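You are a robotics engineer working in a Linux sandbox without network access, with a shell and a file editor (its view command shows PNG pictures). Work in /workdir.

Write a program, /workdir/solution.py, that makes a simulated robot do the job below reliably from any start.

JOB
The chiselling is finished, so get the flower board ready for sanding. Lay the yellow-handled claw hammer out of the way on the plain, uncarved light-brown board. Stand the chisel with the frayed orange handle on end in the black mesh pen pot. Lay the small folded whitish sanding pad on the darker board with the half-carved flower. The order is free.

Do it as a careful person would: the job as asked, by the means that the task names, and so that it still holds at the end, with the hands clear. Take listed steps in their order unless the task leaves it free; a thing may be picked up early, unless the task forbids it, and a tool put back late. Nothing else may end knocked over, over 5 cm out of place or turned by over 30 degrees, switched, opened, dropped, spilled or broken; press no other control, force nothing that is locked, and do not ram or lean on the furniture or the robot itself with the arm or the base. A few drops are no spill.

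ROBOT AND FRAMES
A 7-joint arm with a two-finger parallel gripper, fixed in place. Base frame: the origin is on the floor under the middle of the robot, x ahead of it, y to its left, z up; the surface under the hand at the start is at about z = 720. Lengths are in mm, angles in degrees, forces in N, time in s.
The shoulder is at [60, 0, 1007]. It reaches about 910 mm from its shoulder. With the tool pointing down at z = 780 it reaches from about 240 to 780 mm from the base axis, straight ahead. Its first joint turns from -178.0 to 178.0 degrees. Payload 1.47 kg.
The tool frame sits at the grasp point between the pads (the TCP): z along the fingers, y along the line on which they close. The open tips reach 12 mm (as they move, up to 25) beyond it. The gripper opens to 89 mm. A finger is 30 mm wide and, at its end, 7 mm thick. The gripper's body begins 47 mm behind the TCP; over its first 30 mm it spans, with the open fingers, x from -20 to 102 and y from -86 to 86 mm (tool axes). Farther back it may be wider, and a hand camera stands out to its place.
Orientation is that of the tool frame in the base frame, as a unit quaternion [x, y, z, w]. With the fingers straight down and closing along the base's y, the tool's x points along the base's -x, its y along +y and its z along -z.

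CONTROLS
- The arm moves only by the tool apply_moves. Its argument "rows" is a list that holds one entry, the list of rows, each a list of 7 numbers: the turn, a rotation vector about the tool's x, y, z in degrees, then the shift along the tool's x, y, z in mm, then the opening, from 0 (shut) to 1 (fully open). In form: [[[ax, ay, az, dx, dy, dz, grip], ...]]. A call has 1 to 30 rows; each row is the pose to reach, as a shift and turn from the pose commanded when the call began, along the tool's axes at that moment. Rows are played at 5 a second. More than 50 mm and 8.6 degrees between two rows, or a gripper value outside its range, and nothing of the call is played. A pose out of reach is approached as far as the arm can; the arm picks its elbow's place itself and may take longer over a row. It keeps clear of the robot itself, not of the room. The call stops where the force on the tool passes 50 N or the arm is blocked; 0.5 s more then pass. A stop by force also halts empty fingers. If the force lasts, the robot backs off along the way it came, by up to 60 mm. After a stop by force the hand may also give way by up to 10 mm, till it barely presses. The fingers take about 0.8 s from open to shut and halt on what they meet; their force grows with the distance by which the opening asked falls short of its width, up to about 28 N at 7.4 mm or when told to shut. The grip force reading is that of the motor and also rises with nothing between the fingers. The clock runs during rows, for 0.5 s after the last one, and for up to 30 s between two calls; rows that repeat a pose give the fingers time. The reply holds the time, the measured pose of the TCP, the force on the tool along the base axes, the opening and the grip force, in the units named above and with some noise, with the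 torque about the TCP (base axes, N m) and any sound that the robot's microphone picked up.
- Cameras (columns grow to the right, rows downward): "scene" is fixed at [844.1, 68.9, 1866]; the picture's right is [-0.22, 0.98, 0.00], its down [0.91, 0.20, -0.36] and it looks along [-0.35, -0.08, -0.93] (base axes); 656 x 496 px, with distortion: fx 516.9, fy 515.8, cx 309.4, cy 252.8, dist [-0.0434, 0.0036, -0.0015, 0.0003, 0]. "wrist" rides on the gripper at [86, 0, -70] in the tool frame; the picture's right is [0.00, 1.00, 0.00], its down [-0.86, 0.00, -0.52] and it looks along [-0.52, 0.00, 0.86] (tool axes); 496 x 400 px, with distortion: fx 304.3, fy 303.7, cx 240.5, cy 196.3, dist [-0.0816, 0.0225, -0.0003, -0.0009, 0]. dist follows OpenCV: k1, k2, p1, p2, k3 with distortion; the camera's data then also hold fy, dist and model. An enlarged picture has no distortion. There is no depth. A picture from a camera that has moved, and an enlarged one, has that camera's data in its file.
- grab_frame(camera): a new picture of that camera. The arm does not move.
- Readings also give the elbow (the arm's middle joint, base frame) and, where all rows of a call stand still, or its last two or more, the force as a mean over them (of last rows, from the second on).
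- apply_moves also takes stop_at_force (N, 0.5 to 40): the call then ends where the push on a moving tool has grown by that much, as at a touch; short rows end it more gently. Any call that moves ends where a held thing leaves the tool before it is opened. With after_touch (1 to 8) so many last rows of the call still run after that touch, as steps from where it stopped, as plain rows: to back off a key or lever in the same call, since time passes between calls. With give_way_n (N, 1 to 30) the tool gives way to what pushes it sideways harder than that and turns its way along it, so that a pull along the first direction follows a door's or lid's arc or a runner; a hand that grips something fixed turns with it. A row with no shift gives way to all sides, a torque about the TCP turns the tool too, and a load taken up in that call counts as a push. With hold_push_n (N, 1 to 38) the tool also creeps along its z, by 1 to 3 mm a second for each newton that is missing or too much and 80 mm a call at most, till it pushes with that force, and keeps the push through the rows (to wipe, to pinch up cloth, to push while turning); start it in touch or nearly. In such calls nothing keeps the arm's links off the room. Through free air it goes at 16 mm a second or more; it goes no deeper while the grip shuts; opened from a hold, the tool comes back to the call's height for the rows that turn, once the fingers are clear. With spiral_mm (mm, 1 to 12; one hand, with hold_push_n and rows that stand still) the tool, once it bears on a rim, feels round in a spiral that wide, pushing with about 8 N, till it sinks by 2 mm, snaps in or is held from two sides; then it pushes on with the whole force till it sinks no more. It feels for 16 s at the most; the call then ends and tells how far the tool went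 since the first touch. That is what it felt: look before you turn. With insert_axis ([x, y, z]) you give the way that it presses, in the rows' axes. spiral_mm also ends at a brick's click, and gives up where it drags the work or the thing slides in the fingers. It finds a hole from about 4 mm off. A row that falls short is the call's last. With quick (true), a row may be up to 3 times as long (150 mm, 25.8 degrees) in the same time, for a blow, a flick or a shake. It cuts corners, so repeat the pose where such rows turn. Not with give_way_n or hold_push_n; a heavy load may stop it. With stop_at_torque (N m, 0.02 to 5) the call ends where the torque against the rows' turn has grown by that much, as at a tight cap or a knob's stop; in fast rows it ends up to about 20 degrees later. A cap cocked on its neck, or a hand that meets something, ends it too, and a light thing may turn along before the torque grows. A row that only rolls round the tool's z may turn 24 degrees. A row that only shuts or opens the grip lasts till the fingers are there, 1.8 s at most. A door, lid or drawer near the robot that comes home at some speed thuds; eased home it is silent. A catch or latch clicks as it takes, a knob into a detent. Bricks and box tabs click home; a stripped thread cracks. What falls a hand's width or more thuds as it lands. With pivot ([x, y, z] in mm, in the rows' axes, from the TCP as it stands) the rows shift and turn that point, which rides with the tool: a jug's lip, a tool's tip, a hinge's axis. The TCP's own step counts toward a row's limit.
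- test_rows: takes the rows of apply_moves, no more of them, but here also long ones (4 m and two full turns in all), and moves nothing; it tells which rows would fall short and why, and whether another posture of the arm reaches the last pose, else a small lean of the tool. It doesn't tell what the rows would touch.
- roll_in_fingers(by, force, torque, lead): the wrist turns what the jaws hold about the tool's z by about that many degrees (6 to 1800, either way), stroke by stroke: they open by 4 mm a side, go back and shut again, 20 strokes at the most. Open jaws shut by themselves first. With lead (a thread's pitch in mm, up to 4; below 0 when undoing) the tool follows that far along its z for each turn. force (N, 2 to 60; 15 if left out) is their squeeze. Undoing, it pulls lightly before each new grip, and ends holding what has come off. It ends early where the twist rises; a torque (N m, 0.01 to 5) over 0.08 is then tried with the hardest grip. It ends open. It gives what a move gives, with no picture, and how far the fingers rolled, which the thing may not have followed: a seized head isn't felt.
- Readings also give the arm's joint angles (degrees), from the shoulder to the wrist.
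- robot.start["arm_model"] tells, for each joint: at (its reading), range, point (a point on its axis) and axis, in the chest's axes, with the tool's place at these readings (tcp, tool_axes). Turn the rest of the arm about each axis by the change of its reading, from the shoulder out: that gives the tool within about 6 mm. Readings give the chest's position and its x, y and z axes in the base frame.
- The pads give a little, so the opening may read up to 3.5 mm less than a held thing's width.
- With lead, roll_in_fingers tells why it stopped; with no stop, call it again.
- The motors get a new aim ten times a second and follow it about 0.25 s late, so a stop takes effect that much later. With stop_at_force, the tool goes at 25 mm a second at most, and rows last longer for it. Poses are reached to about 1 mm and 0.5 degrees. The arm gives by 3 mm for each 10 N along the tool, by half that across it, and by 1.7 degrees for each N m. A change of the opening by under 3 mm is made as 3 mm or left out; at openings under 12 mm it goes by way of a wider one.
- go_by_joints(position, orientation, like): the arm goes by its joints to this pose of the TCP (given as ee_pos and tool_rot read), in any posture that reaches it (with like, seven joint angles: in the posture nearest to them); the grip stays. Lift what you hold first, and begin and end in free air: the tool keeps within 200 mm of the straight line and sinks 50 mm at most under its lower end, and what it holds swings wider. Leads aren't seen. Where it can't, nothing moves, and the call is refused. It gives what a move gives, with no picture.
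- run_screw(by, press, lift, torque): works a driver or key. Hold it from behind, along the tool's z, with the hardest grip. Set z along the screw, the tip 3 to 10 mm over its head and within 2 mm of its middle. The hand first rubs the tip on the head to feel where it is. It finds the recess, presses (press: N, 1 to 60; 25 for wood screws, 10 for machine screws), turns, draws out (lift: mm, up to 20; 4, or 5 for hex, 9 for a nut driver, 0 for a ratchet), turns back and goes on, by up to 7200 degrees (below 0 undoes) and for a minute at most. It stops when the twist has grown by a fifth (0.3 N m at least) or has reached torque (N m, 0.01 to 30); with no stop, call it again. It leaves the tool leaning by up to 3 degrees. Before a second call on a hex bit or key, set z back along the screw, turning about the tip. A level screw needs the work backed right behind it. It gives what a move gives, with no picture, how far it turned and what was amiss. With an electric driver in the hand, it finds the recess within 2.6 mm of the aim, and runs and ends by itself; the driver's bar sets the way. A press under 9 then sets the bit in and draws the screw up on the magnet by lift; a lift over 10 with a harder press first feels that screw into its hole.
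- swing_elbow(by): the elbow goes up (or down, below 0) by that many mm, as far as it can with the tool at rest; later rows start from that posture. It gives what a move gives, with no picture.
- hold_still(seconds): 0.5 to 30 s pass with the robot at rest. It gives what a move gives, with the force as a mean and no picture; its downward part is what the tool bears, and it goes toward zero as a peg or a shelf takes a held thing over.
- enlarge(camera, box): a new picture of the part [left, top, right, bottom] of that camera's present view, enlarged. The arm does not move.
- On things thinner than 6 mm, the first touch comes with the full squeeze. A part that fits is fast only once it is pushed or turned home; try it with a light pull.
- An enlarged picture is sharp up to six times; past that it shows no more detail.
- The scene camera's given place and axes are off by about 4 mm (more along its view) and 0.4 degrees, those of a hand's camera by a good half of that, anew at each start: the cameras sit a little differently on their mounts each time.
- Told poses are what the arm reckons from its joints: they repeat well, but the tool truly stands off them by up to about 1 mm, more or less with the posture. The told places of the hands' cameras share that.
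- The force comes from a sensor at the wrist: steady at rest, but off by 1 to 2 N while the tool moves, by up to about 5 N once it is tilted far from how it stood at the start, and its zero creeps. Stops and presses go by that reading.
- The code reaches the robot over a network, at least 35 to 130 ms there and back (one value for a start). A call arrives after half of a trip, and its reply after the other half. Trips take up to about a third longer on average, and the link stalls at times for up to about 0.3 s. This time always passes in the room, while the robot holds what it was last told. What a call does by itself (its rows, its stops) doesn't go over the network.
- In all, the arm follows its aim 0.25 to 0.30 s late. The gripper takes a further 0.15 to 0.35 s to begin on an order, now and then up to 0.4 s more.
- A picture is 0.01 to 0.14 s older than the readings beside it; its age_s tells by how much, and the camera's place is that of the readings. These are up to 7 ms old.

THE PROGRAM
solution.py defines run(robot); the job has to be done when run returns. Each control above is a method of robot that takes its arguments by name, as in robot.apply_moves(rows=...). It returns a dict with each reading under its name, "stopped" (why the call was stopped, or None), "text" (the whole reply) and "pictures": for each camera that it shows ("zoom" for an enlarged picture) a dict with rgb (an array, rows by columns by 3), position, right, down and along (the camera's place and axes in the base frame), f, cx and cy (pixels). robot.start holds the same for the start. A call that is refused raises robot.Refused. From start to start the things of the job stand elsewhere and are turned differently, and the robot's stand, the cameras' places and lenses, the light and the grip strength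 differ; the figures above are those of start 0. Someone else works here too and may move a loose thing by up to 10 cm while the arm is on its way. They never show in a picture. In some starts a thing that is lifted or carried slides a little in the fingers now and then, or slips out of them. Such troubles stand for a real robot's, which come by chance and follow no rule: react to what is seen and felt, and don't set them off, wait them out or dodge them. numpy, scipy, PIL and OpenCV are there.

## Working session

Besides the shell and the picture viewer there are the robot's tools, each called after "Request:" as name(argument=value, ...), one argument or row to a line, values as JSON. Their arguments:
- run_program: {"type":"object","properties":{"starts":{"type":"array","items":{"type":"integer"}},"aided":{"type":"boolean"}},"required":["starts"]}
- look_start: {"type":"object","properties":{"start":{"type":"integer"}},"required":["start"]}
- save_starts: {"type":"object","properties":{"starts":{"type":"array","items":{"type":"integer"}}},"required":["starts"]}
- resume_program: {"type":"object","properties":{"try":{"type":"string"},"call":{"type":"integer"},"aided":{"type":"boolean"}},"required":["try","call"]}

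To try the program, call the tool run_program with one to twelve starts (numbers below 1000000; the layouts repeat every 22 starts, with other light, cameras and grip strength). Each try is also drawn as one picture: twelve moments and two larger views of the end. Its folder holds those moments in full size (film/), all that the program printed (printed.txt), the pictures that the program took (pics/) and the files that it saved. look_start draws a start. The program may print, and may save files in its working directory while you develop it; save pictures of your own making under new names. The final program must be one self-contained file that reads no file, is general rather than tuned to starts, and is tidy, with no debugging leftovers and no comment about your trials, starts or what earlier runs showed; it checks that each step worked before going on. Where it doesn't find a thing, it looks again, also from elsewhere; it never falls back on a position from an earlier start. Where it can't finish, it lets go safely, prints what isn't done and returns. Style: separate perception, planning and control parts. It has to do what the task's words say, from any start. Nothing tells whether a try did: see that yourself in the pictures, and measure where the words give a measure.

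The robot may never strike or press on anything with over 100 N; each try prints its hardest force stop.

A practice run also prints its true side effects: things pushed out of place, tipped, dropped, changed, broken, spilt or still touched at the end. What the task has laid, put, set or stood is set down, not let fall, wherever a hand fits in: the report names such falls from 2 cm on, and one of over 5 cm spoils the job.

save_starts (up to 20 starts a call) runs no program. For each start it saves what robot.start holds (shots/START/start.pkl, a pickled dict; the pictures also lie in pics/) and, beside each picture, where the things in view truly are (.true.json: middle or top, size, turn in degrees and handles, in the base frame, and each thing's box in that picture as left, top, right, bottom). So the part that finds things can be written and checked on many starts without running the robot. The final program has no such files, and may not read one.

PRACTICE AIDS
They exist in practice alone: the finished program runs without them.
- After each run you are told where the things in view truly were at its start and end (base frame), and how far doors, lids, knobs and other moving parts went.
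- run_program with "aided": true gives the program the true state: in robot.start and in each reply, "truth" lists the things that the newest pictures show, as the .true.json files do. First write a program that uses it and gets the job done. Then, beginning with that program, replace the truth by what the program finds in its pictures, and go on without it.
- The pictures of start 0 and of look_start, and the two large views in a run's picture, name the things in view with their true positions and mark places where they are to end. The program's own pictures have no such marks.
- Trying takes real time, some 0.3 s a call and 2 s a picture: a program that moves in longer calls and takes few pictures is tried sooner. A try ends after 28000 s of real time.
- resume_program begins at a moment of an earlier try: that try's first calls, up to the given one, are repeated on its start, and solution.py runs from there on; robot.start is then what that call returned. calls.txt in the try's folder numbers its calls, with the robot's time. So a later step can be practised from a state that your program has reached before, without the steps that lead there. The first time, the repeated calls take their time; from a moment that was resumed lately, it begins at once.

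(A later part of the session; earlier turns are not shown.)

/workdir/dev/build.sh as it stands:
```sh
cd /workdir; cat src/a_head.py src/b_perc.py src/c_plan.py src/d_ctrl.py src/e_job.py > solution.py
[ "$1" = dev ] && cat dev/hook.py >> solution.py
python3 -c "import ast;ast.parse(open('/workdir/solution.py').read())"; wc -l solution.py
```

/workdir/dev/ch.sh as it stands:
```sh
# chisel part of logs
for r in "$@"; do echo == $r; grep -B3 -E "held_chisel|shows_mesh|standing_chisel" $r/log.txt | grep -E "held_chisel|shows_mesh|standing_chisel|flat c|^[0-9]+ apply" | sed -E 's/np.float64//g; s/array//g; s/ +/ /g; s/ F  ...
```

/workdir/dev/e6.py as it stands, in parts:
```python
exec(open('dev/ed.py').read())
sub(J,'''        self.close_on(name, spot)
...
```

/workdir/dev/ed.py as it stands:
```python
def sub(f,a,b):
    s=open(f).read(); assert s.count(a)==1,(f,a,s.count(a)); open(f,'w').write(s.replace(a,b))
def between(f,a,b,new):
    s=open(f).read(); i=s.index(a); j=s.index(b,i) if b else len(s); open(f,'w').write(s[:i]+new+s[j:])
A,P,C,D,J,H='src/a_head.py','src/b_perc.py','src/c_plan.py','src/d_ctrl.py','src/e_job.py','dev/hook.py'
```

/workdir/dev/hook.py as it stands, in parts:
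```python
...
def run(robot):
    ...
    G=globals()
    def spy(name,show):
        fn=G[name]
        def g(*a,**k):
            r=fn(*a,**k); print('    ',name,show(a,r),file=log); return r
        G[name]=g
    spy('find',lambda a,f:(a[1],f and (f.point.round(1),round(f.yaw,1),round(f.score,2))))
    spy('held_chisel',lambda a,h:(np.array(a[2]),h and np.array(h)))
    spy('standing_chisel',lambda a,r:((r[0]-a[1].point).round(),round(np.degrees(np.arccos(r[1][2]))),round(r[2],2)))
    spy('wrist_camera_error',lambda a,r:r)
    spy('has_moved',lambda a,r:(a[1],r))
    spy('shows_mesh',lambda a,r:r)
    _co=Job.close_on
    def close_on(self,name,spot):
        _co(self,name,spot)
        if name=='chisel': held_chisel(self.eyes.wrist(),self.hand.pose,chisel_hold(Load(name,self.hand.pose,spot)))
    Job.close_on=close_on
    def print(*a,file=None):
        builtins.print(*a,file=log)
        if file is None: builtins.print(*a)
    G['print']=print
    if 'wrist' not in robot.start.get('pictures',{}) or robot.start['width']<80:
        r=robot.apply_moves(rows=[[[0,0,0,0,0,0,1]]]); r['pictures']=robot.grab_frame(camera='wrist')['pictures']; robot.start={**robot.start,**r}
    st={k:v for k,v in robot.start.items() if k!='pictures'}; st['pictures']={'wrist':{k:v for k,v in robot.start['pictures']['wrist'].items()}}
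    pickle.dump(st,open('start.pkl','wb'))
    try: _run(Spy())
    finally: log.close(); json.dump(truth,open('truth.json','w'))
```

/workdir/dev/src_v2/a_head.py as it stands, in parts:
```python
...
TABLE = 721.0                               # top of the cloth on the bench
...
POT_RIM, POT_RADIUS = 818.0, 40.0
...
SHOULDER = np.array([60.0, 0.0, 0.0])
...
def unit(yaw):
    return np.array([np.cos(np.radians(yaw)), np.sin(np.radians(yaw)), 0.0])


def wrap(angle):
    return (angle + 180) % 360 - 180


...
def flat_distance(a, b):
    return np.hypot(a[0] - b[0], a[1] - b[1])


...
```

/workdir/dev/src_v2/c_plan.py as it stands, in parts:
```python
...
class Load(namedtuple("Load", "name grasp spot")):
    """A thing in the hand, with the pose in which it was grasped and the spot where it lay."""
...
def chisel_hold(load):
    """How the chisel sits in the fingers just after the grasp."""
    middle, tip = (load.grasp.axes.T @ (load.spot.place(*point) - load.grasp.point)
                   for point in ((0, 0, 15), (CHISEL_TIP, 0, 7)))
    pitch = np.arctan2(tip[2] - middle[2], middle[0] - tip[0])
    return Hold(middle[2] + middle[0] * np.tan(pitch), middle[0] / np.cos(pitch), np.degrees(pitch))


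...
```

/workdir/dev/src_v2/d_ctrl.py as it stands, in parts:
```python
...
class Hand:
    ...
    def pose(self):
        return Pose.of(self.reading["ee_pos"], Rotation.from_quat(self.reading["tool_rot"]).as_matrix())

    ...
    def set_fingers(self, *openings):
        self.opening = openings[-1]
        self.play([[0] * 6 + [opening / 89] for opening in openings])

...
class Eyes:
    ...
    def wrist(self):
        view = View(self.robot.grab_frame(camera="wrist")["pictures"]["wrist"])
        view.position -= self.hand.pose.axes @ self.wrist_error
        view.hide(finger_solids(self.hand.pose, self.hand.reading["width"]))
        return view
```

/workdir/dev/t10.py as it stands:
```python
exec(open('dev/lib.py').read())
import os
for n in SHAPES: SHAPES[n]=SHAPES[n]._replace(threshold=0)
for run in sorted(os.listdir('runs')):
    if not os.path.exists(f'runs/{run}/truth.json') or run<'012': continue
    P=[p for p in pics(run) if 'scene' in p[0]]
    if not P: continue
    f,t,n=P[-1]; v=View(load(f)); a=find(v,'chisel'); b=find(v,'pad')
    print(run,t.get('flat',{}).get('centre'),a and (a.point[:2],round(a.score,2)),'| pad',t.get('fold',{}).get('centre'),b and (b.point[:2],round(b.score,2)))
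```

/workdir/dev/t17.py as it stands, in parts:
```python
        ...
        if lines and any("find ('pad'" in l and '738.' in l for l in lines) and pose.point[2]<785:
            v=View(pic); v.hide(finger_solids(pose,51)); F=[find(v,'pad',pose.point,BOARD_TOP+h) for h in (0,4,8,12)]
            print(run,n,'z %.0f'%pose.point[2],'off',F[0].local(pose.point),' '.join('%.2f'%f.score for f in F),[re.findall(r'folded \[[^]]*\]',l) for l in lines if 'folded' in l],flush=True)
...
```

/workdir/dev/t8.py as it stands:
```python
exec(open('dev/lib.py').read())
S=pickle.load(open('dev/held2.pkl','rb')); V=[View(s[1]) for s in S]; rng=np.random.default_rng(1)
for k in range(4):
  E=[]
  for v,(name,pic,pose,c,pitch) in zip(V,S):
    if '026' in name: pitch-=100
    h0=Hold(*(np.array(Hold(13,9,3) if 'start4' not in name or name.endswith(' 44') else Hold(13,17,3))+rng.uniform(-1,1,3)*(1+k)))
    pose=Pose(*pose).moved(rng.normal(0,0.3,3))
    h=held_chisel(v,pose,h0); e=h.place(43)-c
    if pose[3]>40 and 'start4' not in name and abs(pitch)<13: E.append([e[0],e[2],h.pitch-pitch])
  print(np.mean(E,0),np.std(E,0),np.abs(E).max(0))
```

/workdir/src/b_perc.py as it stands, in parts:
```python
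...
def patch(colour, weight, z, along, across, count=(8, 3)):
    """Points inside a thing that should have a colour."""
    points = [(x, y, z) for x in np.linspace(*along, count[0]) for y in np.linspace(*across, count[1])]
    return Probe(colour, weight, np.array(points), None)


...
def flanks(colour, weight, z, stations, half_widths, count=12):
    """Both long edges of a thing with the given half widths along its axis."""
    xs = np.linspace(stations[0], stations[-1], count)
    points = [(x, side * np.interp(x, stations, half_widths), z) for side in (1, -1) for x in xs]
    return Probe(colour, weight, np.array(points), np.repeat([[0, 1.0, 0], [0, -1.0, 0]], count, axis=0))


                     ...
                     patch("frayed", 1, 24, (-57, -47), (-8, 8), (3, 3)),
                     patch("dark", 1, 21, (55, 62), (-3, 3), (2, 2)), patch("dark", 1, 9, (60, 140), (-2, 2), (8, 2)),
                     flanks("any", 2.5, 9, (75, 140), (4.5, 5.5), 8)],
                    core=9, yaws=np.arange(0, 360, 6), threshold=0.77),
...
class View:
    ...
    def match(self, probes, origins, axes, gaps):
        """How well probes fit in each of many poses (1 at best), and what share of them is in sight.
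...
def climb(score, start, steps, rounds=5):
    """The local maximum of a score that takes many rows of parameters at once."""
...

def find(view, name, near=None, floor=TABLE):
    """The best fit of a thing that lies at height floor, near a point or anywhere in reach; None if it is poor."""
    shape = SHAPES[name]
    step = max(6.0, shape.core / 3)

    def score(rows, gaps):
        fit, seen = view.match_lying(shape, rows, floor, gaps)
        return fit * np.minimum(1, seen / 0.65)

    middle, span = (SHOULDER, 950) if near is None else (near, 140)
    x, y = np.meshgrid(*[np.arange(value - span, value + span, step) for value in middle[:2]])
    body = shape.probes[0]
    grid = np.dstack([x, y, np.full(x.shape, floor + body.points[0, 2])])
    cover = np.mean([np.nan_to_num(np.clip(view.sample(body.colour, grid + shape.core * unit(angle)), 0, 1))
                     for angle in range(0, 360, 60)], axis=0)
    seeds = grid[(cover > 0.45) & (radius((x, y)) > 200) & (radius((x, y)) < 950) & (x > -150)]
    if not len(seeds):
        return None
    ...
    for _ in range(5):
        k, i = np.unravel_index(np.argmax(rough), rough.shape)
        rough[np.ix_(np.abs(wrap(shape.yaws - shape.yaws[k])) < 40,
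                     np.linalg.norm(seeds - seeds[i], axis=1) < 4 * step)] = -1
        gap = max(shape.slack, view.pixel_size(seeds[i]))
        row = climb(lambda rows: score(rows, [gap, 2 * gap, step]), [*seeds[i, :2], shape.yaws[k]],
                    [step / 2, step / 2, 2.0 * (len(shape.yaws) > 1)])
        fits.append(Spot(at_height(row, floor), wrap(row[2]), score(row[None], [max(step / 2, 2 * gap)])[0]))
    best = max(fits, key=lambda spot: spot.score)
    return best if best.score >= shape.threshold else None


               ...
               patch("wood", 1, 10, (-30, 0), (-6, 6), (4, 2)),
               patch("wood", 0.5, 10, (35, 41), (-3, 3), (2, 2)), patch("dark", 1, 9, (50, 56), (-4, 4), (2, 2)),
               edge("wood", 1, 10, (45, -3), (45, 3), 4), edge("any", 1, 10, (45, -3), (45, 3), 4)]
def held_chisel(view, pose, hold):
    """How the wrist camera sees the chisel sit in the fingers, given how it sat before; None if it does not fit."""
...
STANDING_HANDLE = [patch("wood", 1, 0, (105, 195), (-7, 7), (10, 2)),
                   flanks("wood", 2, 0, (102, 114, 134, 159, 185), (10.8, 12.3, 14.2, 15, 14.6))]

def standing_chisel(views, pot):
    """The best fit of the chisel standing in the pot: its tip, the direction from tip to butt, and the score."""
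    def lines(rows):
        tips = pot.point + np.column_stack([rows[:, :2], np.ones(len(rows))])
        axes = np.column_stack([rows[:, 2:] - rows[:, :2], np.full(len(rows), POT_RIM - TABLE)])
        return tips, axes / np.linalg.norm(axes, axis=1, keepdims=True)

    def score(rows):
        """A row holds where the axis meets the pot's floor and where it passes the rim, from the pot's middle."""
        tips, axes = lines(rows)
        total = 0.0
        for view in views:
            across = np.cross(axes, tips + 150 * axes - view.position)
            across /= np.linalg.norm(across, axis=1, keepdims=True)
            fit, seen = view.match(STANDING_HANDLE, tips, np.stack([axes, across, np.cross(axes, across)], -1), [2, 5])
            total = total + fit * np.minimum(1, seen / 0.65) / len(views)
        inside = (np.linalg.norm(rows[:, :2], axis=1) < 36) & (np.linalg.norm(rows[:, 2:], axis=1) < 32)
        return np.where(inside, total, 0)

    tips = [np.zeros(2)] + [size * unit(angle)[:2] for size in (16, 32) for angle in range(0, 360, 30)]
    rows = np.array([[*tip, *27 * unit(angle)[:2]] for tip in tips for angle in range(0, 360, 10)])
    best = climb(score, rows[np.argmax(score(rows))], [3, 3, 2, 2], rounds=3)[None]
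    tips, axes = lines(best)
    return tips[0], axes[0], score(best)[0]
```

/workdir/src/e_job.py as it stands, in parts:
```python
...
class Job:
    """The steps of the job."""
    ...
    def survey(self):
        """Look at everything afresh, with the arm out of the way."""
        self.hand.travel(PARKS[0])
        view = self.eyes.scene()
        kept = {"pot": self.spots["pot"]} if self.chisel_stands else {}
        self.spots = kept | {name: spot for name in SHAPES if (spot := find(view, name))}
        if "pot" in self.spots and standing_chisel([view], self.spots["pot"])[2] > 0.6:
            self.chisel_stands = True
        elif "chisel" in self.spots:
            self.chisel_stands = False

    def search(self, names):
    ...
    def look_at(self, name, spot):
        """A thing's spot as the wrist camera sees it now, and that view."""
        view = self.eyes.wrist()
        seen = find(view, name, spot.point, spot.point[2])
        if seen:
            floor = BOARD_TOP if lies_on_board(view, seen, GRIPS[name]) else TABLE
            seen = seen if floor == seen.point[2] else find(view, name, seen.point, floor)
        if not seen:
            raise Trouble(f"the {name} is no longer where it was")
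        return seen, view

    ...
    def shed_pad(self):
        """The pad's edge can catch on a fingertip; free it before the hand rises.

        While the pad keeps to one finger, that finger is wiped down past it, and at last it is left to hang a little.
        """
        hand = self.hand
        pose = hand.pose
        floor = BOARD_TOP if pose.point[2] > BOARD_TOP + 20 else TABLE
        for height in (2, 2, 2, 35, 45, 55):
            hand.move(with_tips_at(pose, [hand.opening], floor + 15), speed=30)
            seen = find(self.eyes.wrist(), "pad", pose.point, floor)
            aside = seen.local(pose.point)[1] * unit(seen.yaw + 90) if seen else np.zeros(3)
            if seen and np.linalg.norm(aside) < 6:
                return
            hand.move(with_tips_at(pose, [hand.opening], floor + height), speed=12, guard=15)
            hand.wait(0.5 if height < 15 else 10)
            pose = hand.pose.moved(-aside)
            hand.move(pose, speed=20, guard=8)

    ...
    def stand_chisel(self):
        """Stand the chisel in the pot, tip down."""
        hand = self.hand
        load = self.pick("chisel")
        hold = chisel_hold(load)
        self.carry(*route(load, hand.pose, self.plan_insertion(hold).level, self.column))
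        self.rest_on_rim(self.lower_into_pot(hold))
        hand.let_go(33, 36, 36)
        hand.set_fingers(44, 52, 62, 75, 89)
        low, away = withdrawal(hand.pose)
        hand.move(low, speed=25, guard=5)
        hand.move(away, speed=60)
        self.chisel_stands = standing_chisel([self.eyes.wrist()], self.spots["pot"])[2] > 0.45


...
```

```bash
cd /workdir && time python3 dev/t17.py
```

```text
025_start3 68 z 776 off [-3.3  0.4] 0.90 1.00 0.86 0.83 [['folded [455.0, 315.0, 742.0]']]
025_start4 129 z 775 off [-4.7  0.2] 0.90 0.99 0.84 0.82 [['folded [383.0, 225.0, 742.0]']]
025_start5 68 z 776 off [-0.2 -0.4] 1.00 1.00 0.84 0.83 [['folded [383.0, -171.0, 742.0]']]
025_start6 69 z 775 off [ 2.  -0.8] 0.90 0.99 0.87 0.83 [['folded [347.0, 271.0, 742.0]']]
026_start51 82 z 775 off [2.4 0. ] 0.91 0.99 0.84 0.82 []
026_start52 68 z 776 off [-0.7 -0. ] 1.00 0.99 0.84 0.83 []
026_start53 69 z 776 off [-0.9 -0.3] 1.00 1.00 0.84 0.83 []
026_start54 68 z 776 off [-1.   0.7] 0.99 0.99 0.84 0.81 []
027_start55 101 z 775 off [-2.2  0.1] 0.98 0.99 0.84 0.82 []
027_start57 68 z 777 off [-1.2 -0.1] 1.00 1.00 0.86 0.82 []
027_start58 69 z 775 off [ 0.8 -0.7] 0.99 0.93 0.84 0.76 []
027_start59 68 z 777 off [ 1.  -0.2] 0.98 1.00 0.85 0.83 []
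027_start60 82 z 776 off [-1.1  0.3] 0.99 0.99 0.84 0.82 []
031_start51 70 z 777 off [ 3.6 13.3] 0.87 0.91 0.93 0.89 [['folded [469.0, 208.0, 747.0]']]
031_start51 75 z 776 off [ 0.2 -1.9] 0.89 1.00 0.84 0.83 [['folded [468.0, 207.0, 742.0]']]
031_start56 113 z 777 off [-3.   0.7] 0.83 0.85 0.82 0.80 [['folded [328.0, -133.0, 756.0]']]
031_start60 78 z 776 off [-0.8 -0.2] 1.00 1.00 0.84 0.80 [['folded [452.0, 320.0, 742.0]']]
031_start61 70 z 776 off [  2.9 -13.8] 0.89 0.94 0.91 0.88 [['folded [432.0, -153.0, 747.0]']]
031_start61 75 z 776 off [-1.5  3.5] 0.88 0.98 0.85 0.83 [['folded [435.0, -152.0, 742.0]']]
Spot(point=array([506. , -31.8, 721. ]), yaw=np.float64(-96.25), score=np.float64(0.7007729666573661))
[('orange', 3, '0.85'), ('any', 3, '0.96'), ('orange', 1, '0.24'), ('any', 1.5, '0.64'), ('frayed', 1, '1.00'), ('dark', 1, '0.39'), ('dark', 1, '0.02'), ('any', 2.5, '0.71')]
[[24.200000762939453, 0.6700000166893005, 0.5799999833106995], [21.290000915527344, 0.46000000834465027, 0.6600000262260437], [20.5, 0.3799999952316284, 0.6899999976158142], [18.3700008392334, 0.1599999964237213, 0.4300000071525574], [16.719999313354492, 0.11999999731779099, 0.5], [20.93000030517578, 0.10000000149011612, 0.5699999928474426]]
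real	0m14.820s
user	0m14.886s
sys	0m0.128s
```

```bash
cd /workdir && python3 - <<'E'
exec(open('dev/ed.py').read())
sub(P,'''patch("dark", 1, 21, (55, 62), (-3, 3), (2, 2)), patch("dark", 1, 9, (60, 140), (-2, 2), (8, 2)),
                     flanks("any", 2.5, 9, (75, 140), (4.5, 5.5), 8)],''','''patch("steel", 1, 21, (55, 62), (-3, 3), (2, 2)),
                     patch("steel", 1, 9, (60, 140), (-2, 2), (8, 2)),
                     flanks("any", 2.5, 9, (75, 140), (4.5, 5.5), 8)],''')
sub(P,'''patch("dark", 1, 9, (50, 56), (-4, 4), (2, 2)),''','''patch("steel", 1, 9, (50, 56), (-4, 4), (2, 2)),''')
sub(P,'''def find(view, name, near=None, floor=TABLE):
    """The best fit of a thing that lies at height floor, near a point or anywhere in reach; None if it is poor."""
''','''def find(view, name, near=None, floor=TABLE, heading=None):
    """The best fit of a thing that lies at height floor, near a point or anywhere in reach; None if it is poor.

    With the heading in which the thing was just seen at that point, a fit that agrees with both counts for more.
    """
''')
sub(P,'''    middle, span = (SHOULDER, 950)''','''    def credit(spot):
        agrees = heading is not None and flat_distance(spot.point, near) < 25 and abs(wrap(spot.yaw - heading)) < 10
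        return spot.score + 0.1 * agrees

    middle, span = (SHOULDER, 950)''')
sub(P,'''    best = max(fits, key=lambda spot: spot.score)
    return best if best.score >= shape.threshold else None''','''    best = max(fits, key=credit)
    return best if credit(best) >= shape.threshold else None''')
sub(J,'''find(view, name, spot.point, spot.point[2])''','''find(view, name, spot.point, spot.point[2], spot.yaw)''')
sub(J,'''find(view, name, seen.point, floor)''','''find(view, name, seen.point, floor, seen.yaw)''')
sub(J,'''"pad", pose.point, floor)''','''"pad", pose.point, floor + 3)''')
sub(J,'''            if seen and np.linalg.norm(aside) < 6:
                return
''','''            if seen and seen.score > 0.9 and np.linalg.norm(aside) < 6:
                return
            hand.set_fingers(hand.opening + 6)
''')
E
bash dev/build.sh; sed -i 's/for h in (0,4,8,12)/for h in (2,3,4,5)/' dev/t17.py; python3 dev/t17.py | head -19; python3 dev/t8.py; python3 dev/t10.py
```

```text
1091 solution.py
025_start3 68 z 776 off [-0.1  0.2] 0.99 0.99 1.00 0.99 [['folded [455.0, 315.0, 742.0]']]
025_start4 129 z 775 off [-1.4  0.2] 0.99 0.98 0.99 0.92 [['folded [383.0, 225.0, 742.0]']]
025_start5 68 z 776 off [ 1.6 -0.5] 0.98 0.98 1.00 0.94 [['folded [383.0, -171.0, 742.0]']]
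025_start6 69 z 775 off [ 1.4 -0.6] 0.99 0.99 0.99 0.99 [['folded [347.0, 271.0, 742.0]']]
026_start51 82 z 775 off [2.  0.2] 0.99 0.99 0.99 0.96 []
026_start52 68 z 776 off [ 1.2 -0.1] 0.99 0.99 0.99 0.90 []
026_start53 69 z 776 off [-0.3  0. ] 0.98 0.97 1.00 0.90 []
026_start54 68 z 776 off [1.  0.4] 0.97 0.98 0.99 0.96 []
027_start55 101 z 775 off [-0.3 -0.1] 0.99 0.99 0.99 0.89 []
027_start57 68 z 777 off [ 0.4 -0. ] 0.98 0.98 1.00 0.97 []
027_start58 69 z 775 off [ 2.5 -0.5] 0.99 0.99 0.93 0.87 []
027_start59 68 z 777 off [1.3 0. ] 0.99 0.99 1.00 0.95 []
027_start60 82 z 776 off [1.4 0.5] 0.99 0.99 0.99 0.95 []
031_start51 70 z 777 off [ 4.8 13.5] 0.90 0.92 0.91 0.95 [['folded [469.0, 208.0, 747.0]']]
031_start51 75 z 776 off [ 3.5 -2.1] 0.98 0.99 1.00 0.90 [['folded [468.0, 207.0, 742.0]']]
031_start56 113 z 777 off [-2.7  0.2] 0.81 0.84 0.85 0.85 [['folded [328.0, -133.0, 756.0]']]
031_start60 78 z 776 off [ 0.1 -0.3] 0.99 0.99 1.00 0.92 [['folded [452.0, 320.0, 742.0]']]
031_start61 70 z 776 off [  2.5 -13.4] 0.92 0.92 0.94 0.93 [['folded [432.0, -153.0, 747.0]']]
031_start61 75 z 776 off [1.7 3.6] 0.98 0.98 0.98 0.97 [['folded [435.0, -152.0, 742.0]']]
[ 0.2 -0.6 -0.1] [1.3 0.6 0.8] [2.7 1.9 2.4]
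[ 0.1 -0.6 -0.1] [1.3 0.6 0.7] [2.4 2.1 2.3]
[ 0.3 -0.4 -0.2] [1.1 0.7 0.8] [2.5 1.6 2.4]
[ 0.1 -0.5 -0.1] [1.3 0.6 0.7] [2.2 2.4 2.3]
012_start0 None (array([711.2, 180.6]), np.float64(0.7)) | pad [334.0, -60.0, 742.0] (array([328.6, -84.3]), np.float64(0.99))
012_start1 [676.0, 205.0, 734.0] (array([713.7, 182.3]), np.float64(0.95)) | pad [446.0, 182.0, 742.0] (array([455.7, 162.8]), np.float64(1.0))
012_start2 [623.0, 201.0, 740.0] (array([628.9, 248.7]), np.float64(0.93)) | pad [521.0, 141.0, 742.0] (array([535. , 131.9]), np.float64(1.0))
018_start0 [438.0, 266.0, 829.0] (array([739.2, 295. ]), np.float64(0.7)) | pad [373.0, -42.0, 742.0] (array([366.2, -66.3]), np.float64(0.99))
018_start2 [-79.0, -249.0, 12.0] (array([374.1, 808.2]), np.float64(0.73)) | pad [506.0, 132.0, 742.0] (array([519.2, 122.5]), np.float64(1.0))
025_start3 [155.0, 453.0, 829.0] (array([292.9, 877.4]), np.float64(0.71)) | pad [455.0, 315.0, 742.0] (array([459.6, 304.9]), np.float64(1.0))
025_start4 [95.0, 364.0, 816.0] (array([254.1, 816.8]), np.float64(0.75)) | pad [383.0, 225.0, 742.0] (array([401.7, 209.5]), np.float64(0.99))
025_start5 [379.0, 233.0, 830.0] (array([646.4, 178.8]), np.float64(0.69)) | pad [383.0, -171.0, 742.0] (array([ 375.1, -185.9]), np.float64(1.0))
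025_start6 [23.0, 411.0, 830.0] (array([310.8, 694.8]), np.float64(0.67)) | pad [347.0, 271.0, 742.0] (array([363.2, 274.9]), np.float64(1.0))
031_start51 [230.0, 398.0, 830.0] (array([367. , 804.6]), np.float64(0.71)) | pad [468.0, 207.0, 742.0] (array([470.9, 194.3]), np.float64(1.0))
031_start56 [501.0, -80.0, 734.0] (array([505.8, -33.9]), np.float64(0.93)) | pad [138.0, -161.0, 50.0] (array([ 573.4, -657.1]), np.float64(0.64))
031_start60 [131.0, 548.0, 829.0] (array([ 50.5, 593.5]), np.float64(0.75)) | pad [452.0, 320.0, 742.0] (array([461.5, 307.6]), np.float64(1.0))
031_start61 [314.0, 144.0, 815.0] (array([269.7, 207.6]), np.float64(0.82)) | pad [435.0, -152.0, 742.0] (array([ 432.2, -157.4]), np.float64(1.0))Exception ignored on flushing sys.stdout:
BrokenPipeError: [Errno 32] Broken pipe
```

```bash
cd /workdir && for r in runs/025* runs/026* runs/027* runs/031*; do echo $r $(grep standing_chisel $r/log.txt | sed -E 's/np.float64//g; s/array//g; s/ +/ /g; s/standing_chisel//; s/\(\[[^]]*\]\)//' | tr -d '\n'); done; bash dev/ch.sh runs/026_start51; tail -30 runs/026_start51/printed.txt
```

```text
runs/025_start3 (, 16, 0.0) (, 16, 0.0) (, 9, 1.0) (, 3, 0.96) (, 4, 0.96)
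runs/025_start4 (, 16, 0.0) (, 16, 0.0) (, 16, 0.0) (, 16, 0.0) (, 16, 0.0) (, 22, 0.95) (, 20, 0.92) (, 20, 0.91)
runs/025_start5 (, 16, 0.0) (, 16, 0.0) (, 8, 1.0) (, 3, 0.93) (, 2, 0.92)
runs/025_start6 (, 16, 0.0) (, 16, 0.0) (, 3, 0.99) (, 2, 0.92) (, 3, 0.92)
runs/026_start51 (, 16, 0.0) (, 16, 0.0) (, 5, 0.83) (, 21, 0.9) (, 22, 0.91) (, 20, 0.9)
runs/026_start52 (, 16, 0.0) (, 16, 0.0) (, 9, 1.0) (, 6, 0.97) (, 5, 0.96)
runs/026_start53 (, 16, 0.0) (, 16, 0.0) (, 30, 0.99) (, 30, 0.93) (, 30, 0.95)
runs/026_start54 (, 16, 0.0) (, 16, 0.0) (, 4, 1.0) (, 5, 0.95) (, 4, 0.95)
runs/027_start55 (, 16, 0.0) (, 16, 0.0) (, 16, 0.0) (, 7, 1.0) (, 8, 0.91) (, 9, 0.93)
runs/027_start56 (, 16, 0.0) (, 16, 0.0) (, 16, 0.0) (, 16, 0.0) (, 16, 0.0) (, 16, 0.0) (, 16, 0.0) (, 16, 0.0) (, 16, 0.0)
runs/027_start57 (, 16, 0.0) (, 16, 0.0) (, 0, 1.0) (, 9, 0.92) (, 7, 0.93)
runs/027_start58 (, 16, 0.0) (, 16, 0.0) (, 12, 1.0) (, 1, 0.95) (, 1, 0.95)
runs/027_start59 (, 16, 0.0) (, 16, 0.0) (, 8, 1.0) (, 8, 0.73) (, 9, 0.74)
runs/027_start60 (, 30, 0.01) (, 26, 0.01) (, 9, 1.0) (, 7, 0.95) (, 6, 0.95) (, 7, 0.95)
runs/031_start51 (, 16, 0.0) (, 16, 0.0) (, 7, 1.0) (, 7, 0.87) (, 5, 0.87)
runs/031_start56 (, 16, 0.0) (, 16, 0.0) (, 16, 0.0) (, 16, 0.0) (, 16, 0.0) (, 16, 0.0) (, 16, 0.0) (, 16, 0.0) (, 16, 0.0) (, 16, 0.0) (, 16, 0.0) (, 16, 0.0) (, 16, 0.0) (, 16, 0.0)
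runs/031_start60 (, 30, 0.01) (, 32, 0.01) (, 2, 1.0) (, 3, 0.94) (, 1, 0.94)
runs/031_start61 (, 16, 0.0) (, 16, 0.0) (, 27, 0.99) (, 9, 0.94) (, 9, 0.94)
== runs/026_start51
 standing_chisel (([0., 0., 1.]), 16, 0.0)
 standing_chisel (([0., 0., 1.]), 16, 0.0)
28 apply 12 5 t 61.6 [769.7, 191.6, 750.7] o -35 5 5
29 apply 3 t 63.4 [770.3, 191.7, 751.1] o -35 5 5
 held_chisel (([15.6, 8.4, -2. ]), ([19. , 5.3, -9.3]))
32 apply 27 t 71.8 [562.1, 134.5, 806.5] o 90 0 0
33 apply 15 t 75.4 [443.7, 282.1, 930.5] o 109 -0 50
 held_chisel (([15.6, 8.4, -2. ]), ([15.4, 6.4, -3.4]))
36 apply 5 t 80.4 [256.5, 382.1, 986.6] o 152 0 89
37 apply 20 4 t 85.0 [257.2, 382.9, 889.5] o 152 -0 89
 shows_mesh True
 held_chisel (([15.4, 6.4, -3.4]), ([13.4, 12.4, -6.5]))
46 apply 5 5 t 101.1 [237.5, 391.1, 840.1] o 152 -0 92
47 apply 18 t 105.4 [362.3, 326.3, 840.4] o 152 -0 92
 standing_chisel (([14., -6., 1.]), 5, 0.83)
 standing_chisel (([-19., -11., 1.]), 21, 0.9)
 standing_chisel (([-22., -10., 1.]), 22, 0.91)
 standing_chisel (([-18., -6., 1.]), 20, 0.9)
pad: it slipped out of the fingers
done
```

```bash
cd /workdir && python3 - <<'E'
exec(open('dev/ed.py').read())
between(P,'def standing_chisel(',None,'''def shows_standing_chisel(view, pot):
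    """Whether the chisel's handle rises out of the pot, at whatever lean."""
    def score(rows):
        """A row holds where the axis meets the pot's floor and where it passes the rim, from the pot's middle."""
        tips = pot.point + np.column_stack([rows[:, :2], np.ones(len(rows))])
        axes = np.column_stack([rows[:, 2:] - rows[:, :2], np.full(len(rows), POT_RIM - TABLE)])
        axes /= np.linalg.norm(axes, axis=1, keepdims=True)
        across = np.cross(axes, tips + 150 * axes - view.position)
        across /= np.linalg.norm(across, axis=1, keepdims=True)
        fit, seen = view.match(STANDING_HANDLE, tips, np.stack([axes, across, np.cross(axes, across)], -1), [2, 5])
        inside = (np.linalg.norm(rows[:, :2], axis=1) < 36) & (np.linalg.norm(rows[:, 2:], axis=1) < 32)
        return np.where(inside, fit * np.minimum(1, seen / 0.65), 0)

    tips = [np.zeros(2)] + [size * unit(angle)[:2] for size in (16, 32) for angle in range(0, 360, 30)]
    rows = np.array([[*tip, *27 * unit(angle)[:2]] for tip in tips for angle in range(0, 360, 10)])
    best = climb(score, rows[np.argmax(score(rows))], [3, 3, 2, 2], rounds=3)
    return bool(score(best[None])[0] > 0.45)


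''')
sub(J,'''        if "pot" in self.spots and standing_chisel([view], self.spots["pot"])[2] > 0.6:
            self.chisel_stands = True
        elif "chisel" in self.spots:
            self.chisel_stands = False
''','''        standing = "pot" in self.spots and shows_standing_chisel(view, self.spots["pot"])
        if "chisel" in self.spots:
            self.chisel_stands = standing and self.spots["chisel"].score < 0.88
        else:
            self.chisel_stands = standing or self.chisel_stands
''')
sub(J,'''standing_chisel([self.eyes.wrist()], self.spots["pot"])[2] > 0.45''','''shows_standing_chisel(self.eyes.wrist(), self.spots["pot"])''')
between(H,"    spy('standing_chisel'","    spy('wrist_camera_error'","    spy('shows_standing_chisel',lambda a,r:r)\n")
sub(H,'''    _co=Job.close_on
    def close_on(self,name,spot):
        _co(self,name,spot)
        if name=='chisel': held_chisel(self.eyes.wrist(),self.hand.pose,chisel_hold(Load(name,self.hand.pose,spot)))
    Job.close_on=close_on
''','')
sub(H,'''    if 'wrist' not in robot.start.get('pictures',{}) or robot.start['width']<80:
        r=robot.apply_moves(rows=[[[0,0,0,0,0,0,1]]]); r['pictures']=robot.grab_frame(camera='wrist')['pictures']; robot.start={**robot.start,**r}
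''','')
E
tail -c 200 src/a_head.py | cat -A | tail -4; tail -c 100 src/b_perc.py | cat -A | tail -4;  tail -c 100 src/c_plan.py | cat -A | tail -4;  tail -c 100 src/d_ctrl.py | cat -A | tail -4; awk 'length>120' src/*.py; bash dev/build.sh dev; cp -r src dev/src_v3
```

```text
    def place(self, along):$
        return self.depth * UP + (along - self.along) * self.axes[:, 0]$
$
$
ows[np.argmax(score(rows))], [3, 3, 2, 2], rounds=3)$
    return bool(score(best[None])[0] > 0.45)$
$
$
LE + 25) * UP)$
        yield Insertion(level, look, over.moved(-75 * unit(down.yaw)), over, down)$
$
$
        view.hide(finger_solids(self.hand.pose, self.hand.reading["width"]))$
        return view$
$
$
1130 solution.py
```

Request:
run_program(
  starts=[62,63,64,65,66,67,68],
  aided=false,
)

```text
start 62: the program ran to its end; ended at 197 s after 93 calls; force stops 0; side effects: none; picture: runs/032_start62/film.png
truly, at the start (base frame, mm): claw hammer middle [534.0, 592.0, 734.0], turned 147.0 degrees; practice blank middle [291.0, 653.0, 729.0], turned -128.0 degrees; flat chisel with the frayed handle middle [709.0, 250.0, 734.0], turned 146.0 degrees; pen pot middle [171.0, 438.0, 769.0], turned -21.0 degrees; folded sanding pad middle [642.0, 332.0, 724.0]; half-carved flower board middle [449.0, 204.0, 729.0], turned 124.0 degrees
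truly, at the end (base frame, mm): claw hammer middle [295.0, 669.0, 752.0], turned 142.0 degrees; practice blank middle [291.0, 653.0, 729.0], turned -128.0 degrees; flat chisel with the frayed handle middle [139.0, 449.0, 830.0], turned -27.0 degrees; pen pot middle [165.0, 440.0, 769.0], turned -20.0 degrees; folded sanding pad middle [441.0, 214.0, 742.0]; half-carved flower board middle [449.0, 204.0, 729.0], turned 124.0 degrees
hammer: it slipped out of the fingers
done

start 63: the program ran to its end; ended at 178 s after 86 calls; force stops 0; side effects: none; picture: runs/032_start63/film.png
truly, at the start (base frame, mm): claw hammer middle [499.0, 557.0, 734.0], turned 147.0 degrees; practice blank middle [266.0, 669.0, 729.0], turned -135.0 degrees; flat chisel with the frayed handle middle [673.0, 213.0, 734.0], turned 145.0 degrees; pen pot middle [182.0, 435.0, 769.0], turned 112.0 degrees; folded sanding pad middle [606.0, 296.0, 724.0]; half-carved flower board middle [347.0, 209.0, 729.0], turned 121.0 degrees; wrapped sweet middle [508.0, 441.0, 726.0], turned -175.0 degrees
truly, at the end (base frame, mm): claw hammer middle [273.0, 685.0, 751.0], turned 136.0 degrees; practice blank middle [266.0, 669.0, 729.0], turned -135.0 degrees; flat chisel with the frayed handle middle [148.0, 446.0, 830.0], turned -24.0 degrees; pen pot middle [173.0, 438.0, 769.0], turned 112.0 degrees; folded sanding pad middle [342.0, 216.0, 742.0]; half-carved flower board middle [347.0, 209.0, 729.0], turned 121.0 degrees
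pad: it slipped out of the fingers
done

start 64: the program ran to its end; ended at 150 s after 71 calls; force stops 0; side effects: none; picture: runs/032_start64/film.png
truly, at the start (base frame, mm): claw hammer middle [534.0, 592.0, 734.0], turned 147.0 degrees; practice blank middle [269.0, 634.0, 729.0], turned 39.0 degrees; flat chisel with the frayed handle middle [709.0, 249.0, 734.0], turned 145.0 degrees; pen pot middle [172.0, 411.0, 769.0], turned -68.0 degrees; folded sanding pad middle [642.0, 332.0, 724.0]; half-carved flower board middle [432.0, 267.0, 729.0], turned 128.0 degrees; pink table cover middle [578.0, 259.0, 699.0], its own corners [[1040.0, 328.0, 595.0], [564.0, 805.0, 720.0], [136.0, 359.0, 595.0], [601.0, -158.0, 561.0]], 76% lying open; wrapped sweet middle [544.0, 476.0, 726.0], turned -175.0 degrees
truly, at the end (base frame, mm): claw hammer middle [277.0, 651.0, 752.0], turned 130.0 degrees; practice blank middle [270.0, 634.0, 729.0], turned 39.0 degrees; flat chisel with the frayed handle middle [138.0, 420.0, 830.0], turned -24.0 degrees; pen pot middle [164.0, 413.0, 769.0], turned -67.0 degrees; folded sanding pad middle [426.0, 274.0, 742.0]; half-carved flower board middle [432.0, 267.0, 729.0], turned 128.0 degrees
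done

start 65: the program ran to its end; ended at 151 s after 71 calls; force stops 0; side effects: none; picture: runs/032_start65/film.png
truly, at the start (base frame, mm): claw hammer middle [499.0, 557.0, 734.0], turned 147.0 degrees; practice blank middle [175.0, 551.0, 729.0], turned -130.0 degrees; flat chisel with the frayed handle middle [674.0, 214.0, 734.0], turned 146.0 degrees; pen pot middle [171.0, 332.0, 769.0], turned -32.0 degrees; folded sanding pad middle [606.0, 296.0, 724.0]; half-carved flower board middle [416.0, 192.0, 729.0], turned -51.0 degrees; pink table cover middle [542.0, 224.0, 699.0], its own corners [[1004.0, 293.0, 595.0], [529.0, 769.0, 720.0], [97.0, 320.0, 595.0], [566.0, -193.0, 560.0]], 76% lying open
truly, at the end (base frame, mm): claw hammer middle [183.0, 568.0, 752.0], turned 139.0 degrees; practice blank middle [175.0, 551.0, 729.0], turned -130.0 degrees; flat chisel with the frayed handle middle [138.0, 347.0, 830.0], turned -31.0 degrees; pen pot middle [162.0, 335.0, 769.0], turned -31.0 degrees; folded sanding pad middle [409.0, 209.0, 742.0]; half-carved flower board middle [416.0, 192.0, 729.0], turned -51.0 degrees
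done

start 66: the program ran to its end; ended at 145 s after 72 calls; force stops 0; side effects: none; picture: runs/032_start66/film.png
truly, at the start (base frame, mm): claw hammer middle [697.0, -9.0, 734.0], turned 102.0 degrees; practice blank middle [611.0, 235.0, 729.0], turned -180.0 degrees; flat chisel with the frayed handle middle [576.0, -375.0, 734.0], turned 100.0 degrees; pen pot middle [327.0, 280.0, 769.0], turned 133.0 degrees; folded sanding pad middle [588.0, -269.0, 724.0]; half-carved flower board middle [375.0, -57.0, 729.0], turned -91.0 degrees; wood chip middle [420.0, 345.0, 721.0], turned -161.0 degrees; wood chip middle [310.0, 355.0, 721.0], turned -105.0 degrees
truly, at the end (base frame, mm): claw hammer middle [627.0, 240.0, 751.0], turned 90.0 degrees; practice blank middle [611.0, 235.0, 729.0], turned -180.0 degrees; flat chisel with the frayed handle middle [303.0, 306.0, 829.0], turned -48.0 degrees; pen pot middle [321.0, 286.0, 769.0], turned 135.0 degrees; folded sanding pad middle [379.0, -38.0, 742.0]; half-carved flower board middle [375.0, -57.0, 729.0], turned -91.0 degrees
done

start 67: the program ran to its end; ended at 148 s after 71 calls; force stops 0; side effects: none; picture: runs/032_start67/film.png
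truly, at the start (base frame, mm): claw hammer middle [499.0, 557.0, 734.0], turned 147.0 degrees; practice blank middle [315.0, 717.0, 729.0], turned -137.0 degrees; flat chisel with the frayed handle middle [673.0, 213.0, 734.0], turned 145.0 degrees; pen pot middle [187.0, 366.0, 769.0], turned -68.0 degrees; folded sanding pad middle [606.0, 296.0, 724.0]; half-carved flower board middle [452.0, 174.0, 729.0], turned 146.0 degrees; pink table cover middle [542.0, 224.0, 699.0], its own corners [[1005.0, 293.0, 595.0], [529.0, 769.0, 720.0], [98.0, 321.0, 595.0], [563.0, -189.0, 559.0]], 76% lying open
truly, at the end (base frame, mm): claw hammer middle [325.0, 733.0, 751.0], turned 133.0 degrees; practice blank middle [315.0, 717.0, 729.0], turned -137.0 degrees; flat chisel with the frayed handle middle [155.0, 380.0, 830.0], turned -29.0 degrees; pen pot middle [179.0, 369.0, 769.0], turned -66.0 degrees; folded sanding pad middle [443.0, 181.0, 742.0]; half-carved flower board middle [452.0, 174.0, 729.0], turned 146.0 degrees
done

start 68: the program ran to its end; ended at 179 s after 85 calls; force stops 0; side effects: none; picture: runs/032_start68/film.png
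truly, at the start (base frame, mm): claw hammer middle [570.0, 557.0, 734.0], turned 147.0 degrees; practice blank middle [337.0, 669.0, 729.0], turned -135.0 degrees; flat chisel with the frayed handle middle [744.0, 213.0, 734.0], turned 145.0 degrees; pen pot middle [351.0, 390.0, 769.0], turned -134.0 degrees; folded sanding pad middle [677.0, 296.0, 724.0]; half-carved flower board middle [518.0, 117.0, 729.0], turned -48.0 degrees; pink table cover middle [613.0, 224.0, 699.0], its own corners [[1075.0, 293.0, 595.0], [600.0, 769.0, 720.0], [169.0, 321.0, 595.0], [628.0, -188.0, 559.0]], 76% lying open; wrapped sweet middle [579.0, 441.0, 726.0], turned -175.0 degrees
truly, at the end (base frame, mm): claw hammer middle [345.0, 684.0, 751.0], turned 135.0 degrees; practice blank middle [336.0, 670.0, 729.0], turned -135.0 degrees; flat chisel with the frayed handle middle [325.0, 414.0, 830.0], turned -48.0 degrees; pen pot middle [344.0, 395.0, 769.0], turned -133.0 degrees; folded sanding pad middle [507.0, 134.0, 742.0]; half-carved flower board middle [518.0, 117.0, 729.0], turned -48.0 degrees
hammer: it slipped out of the fingers
done
```

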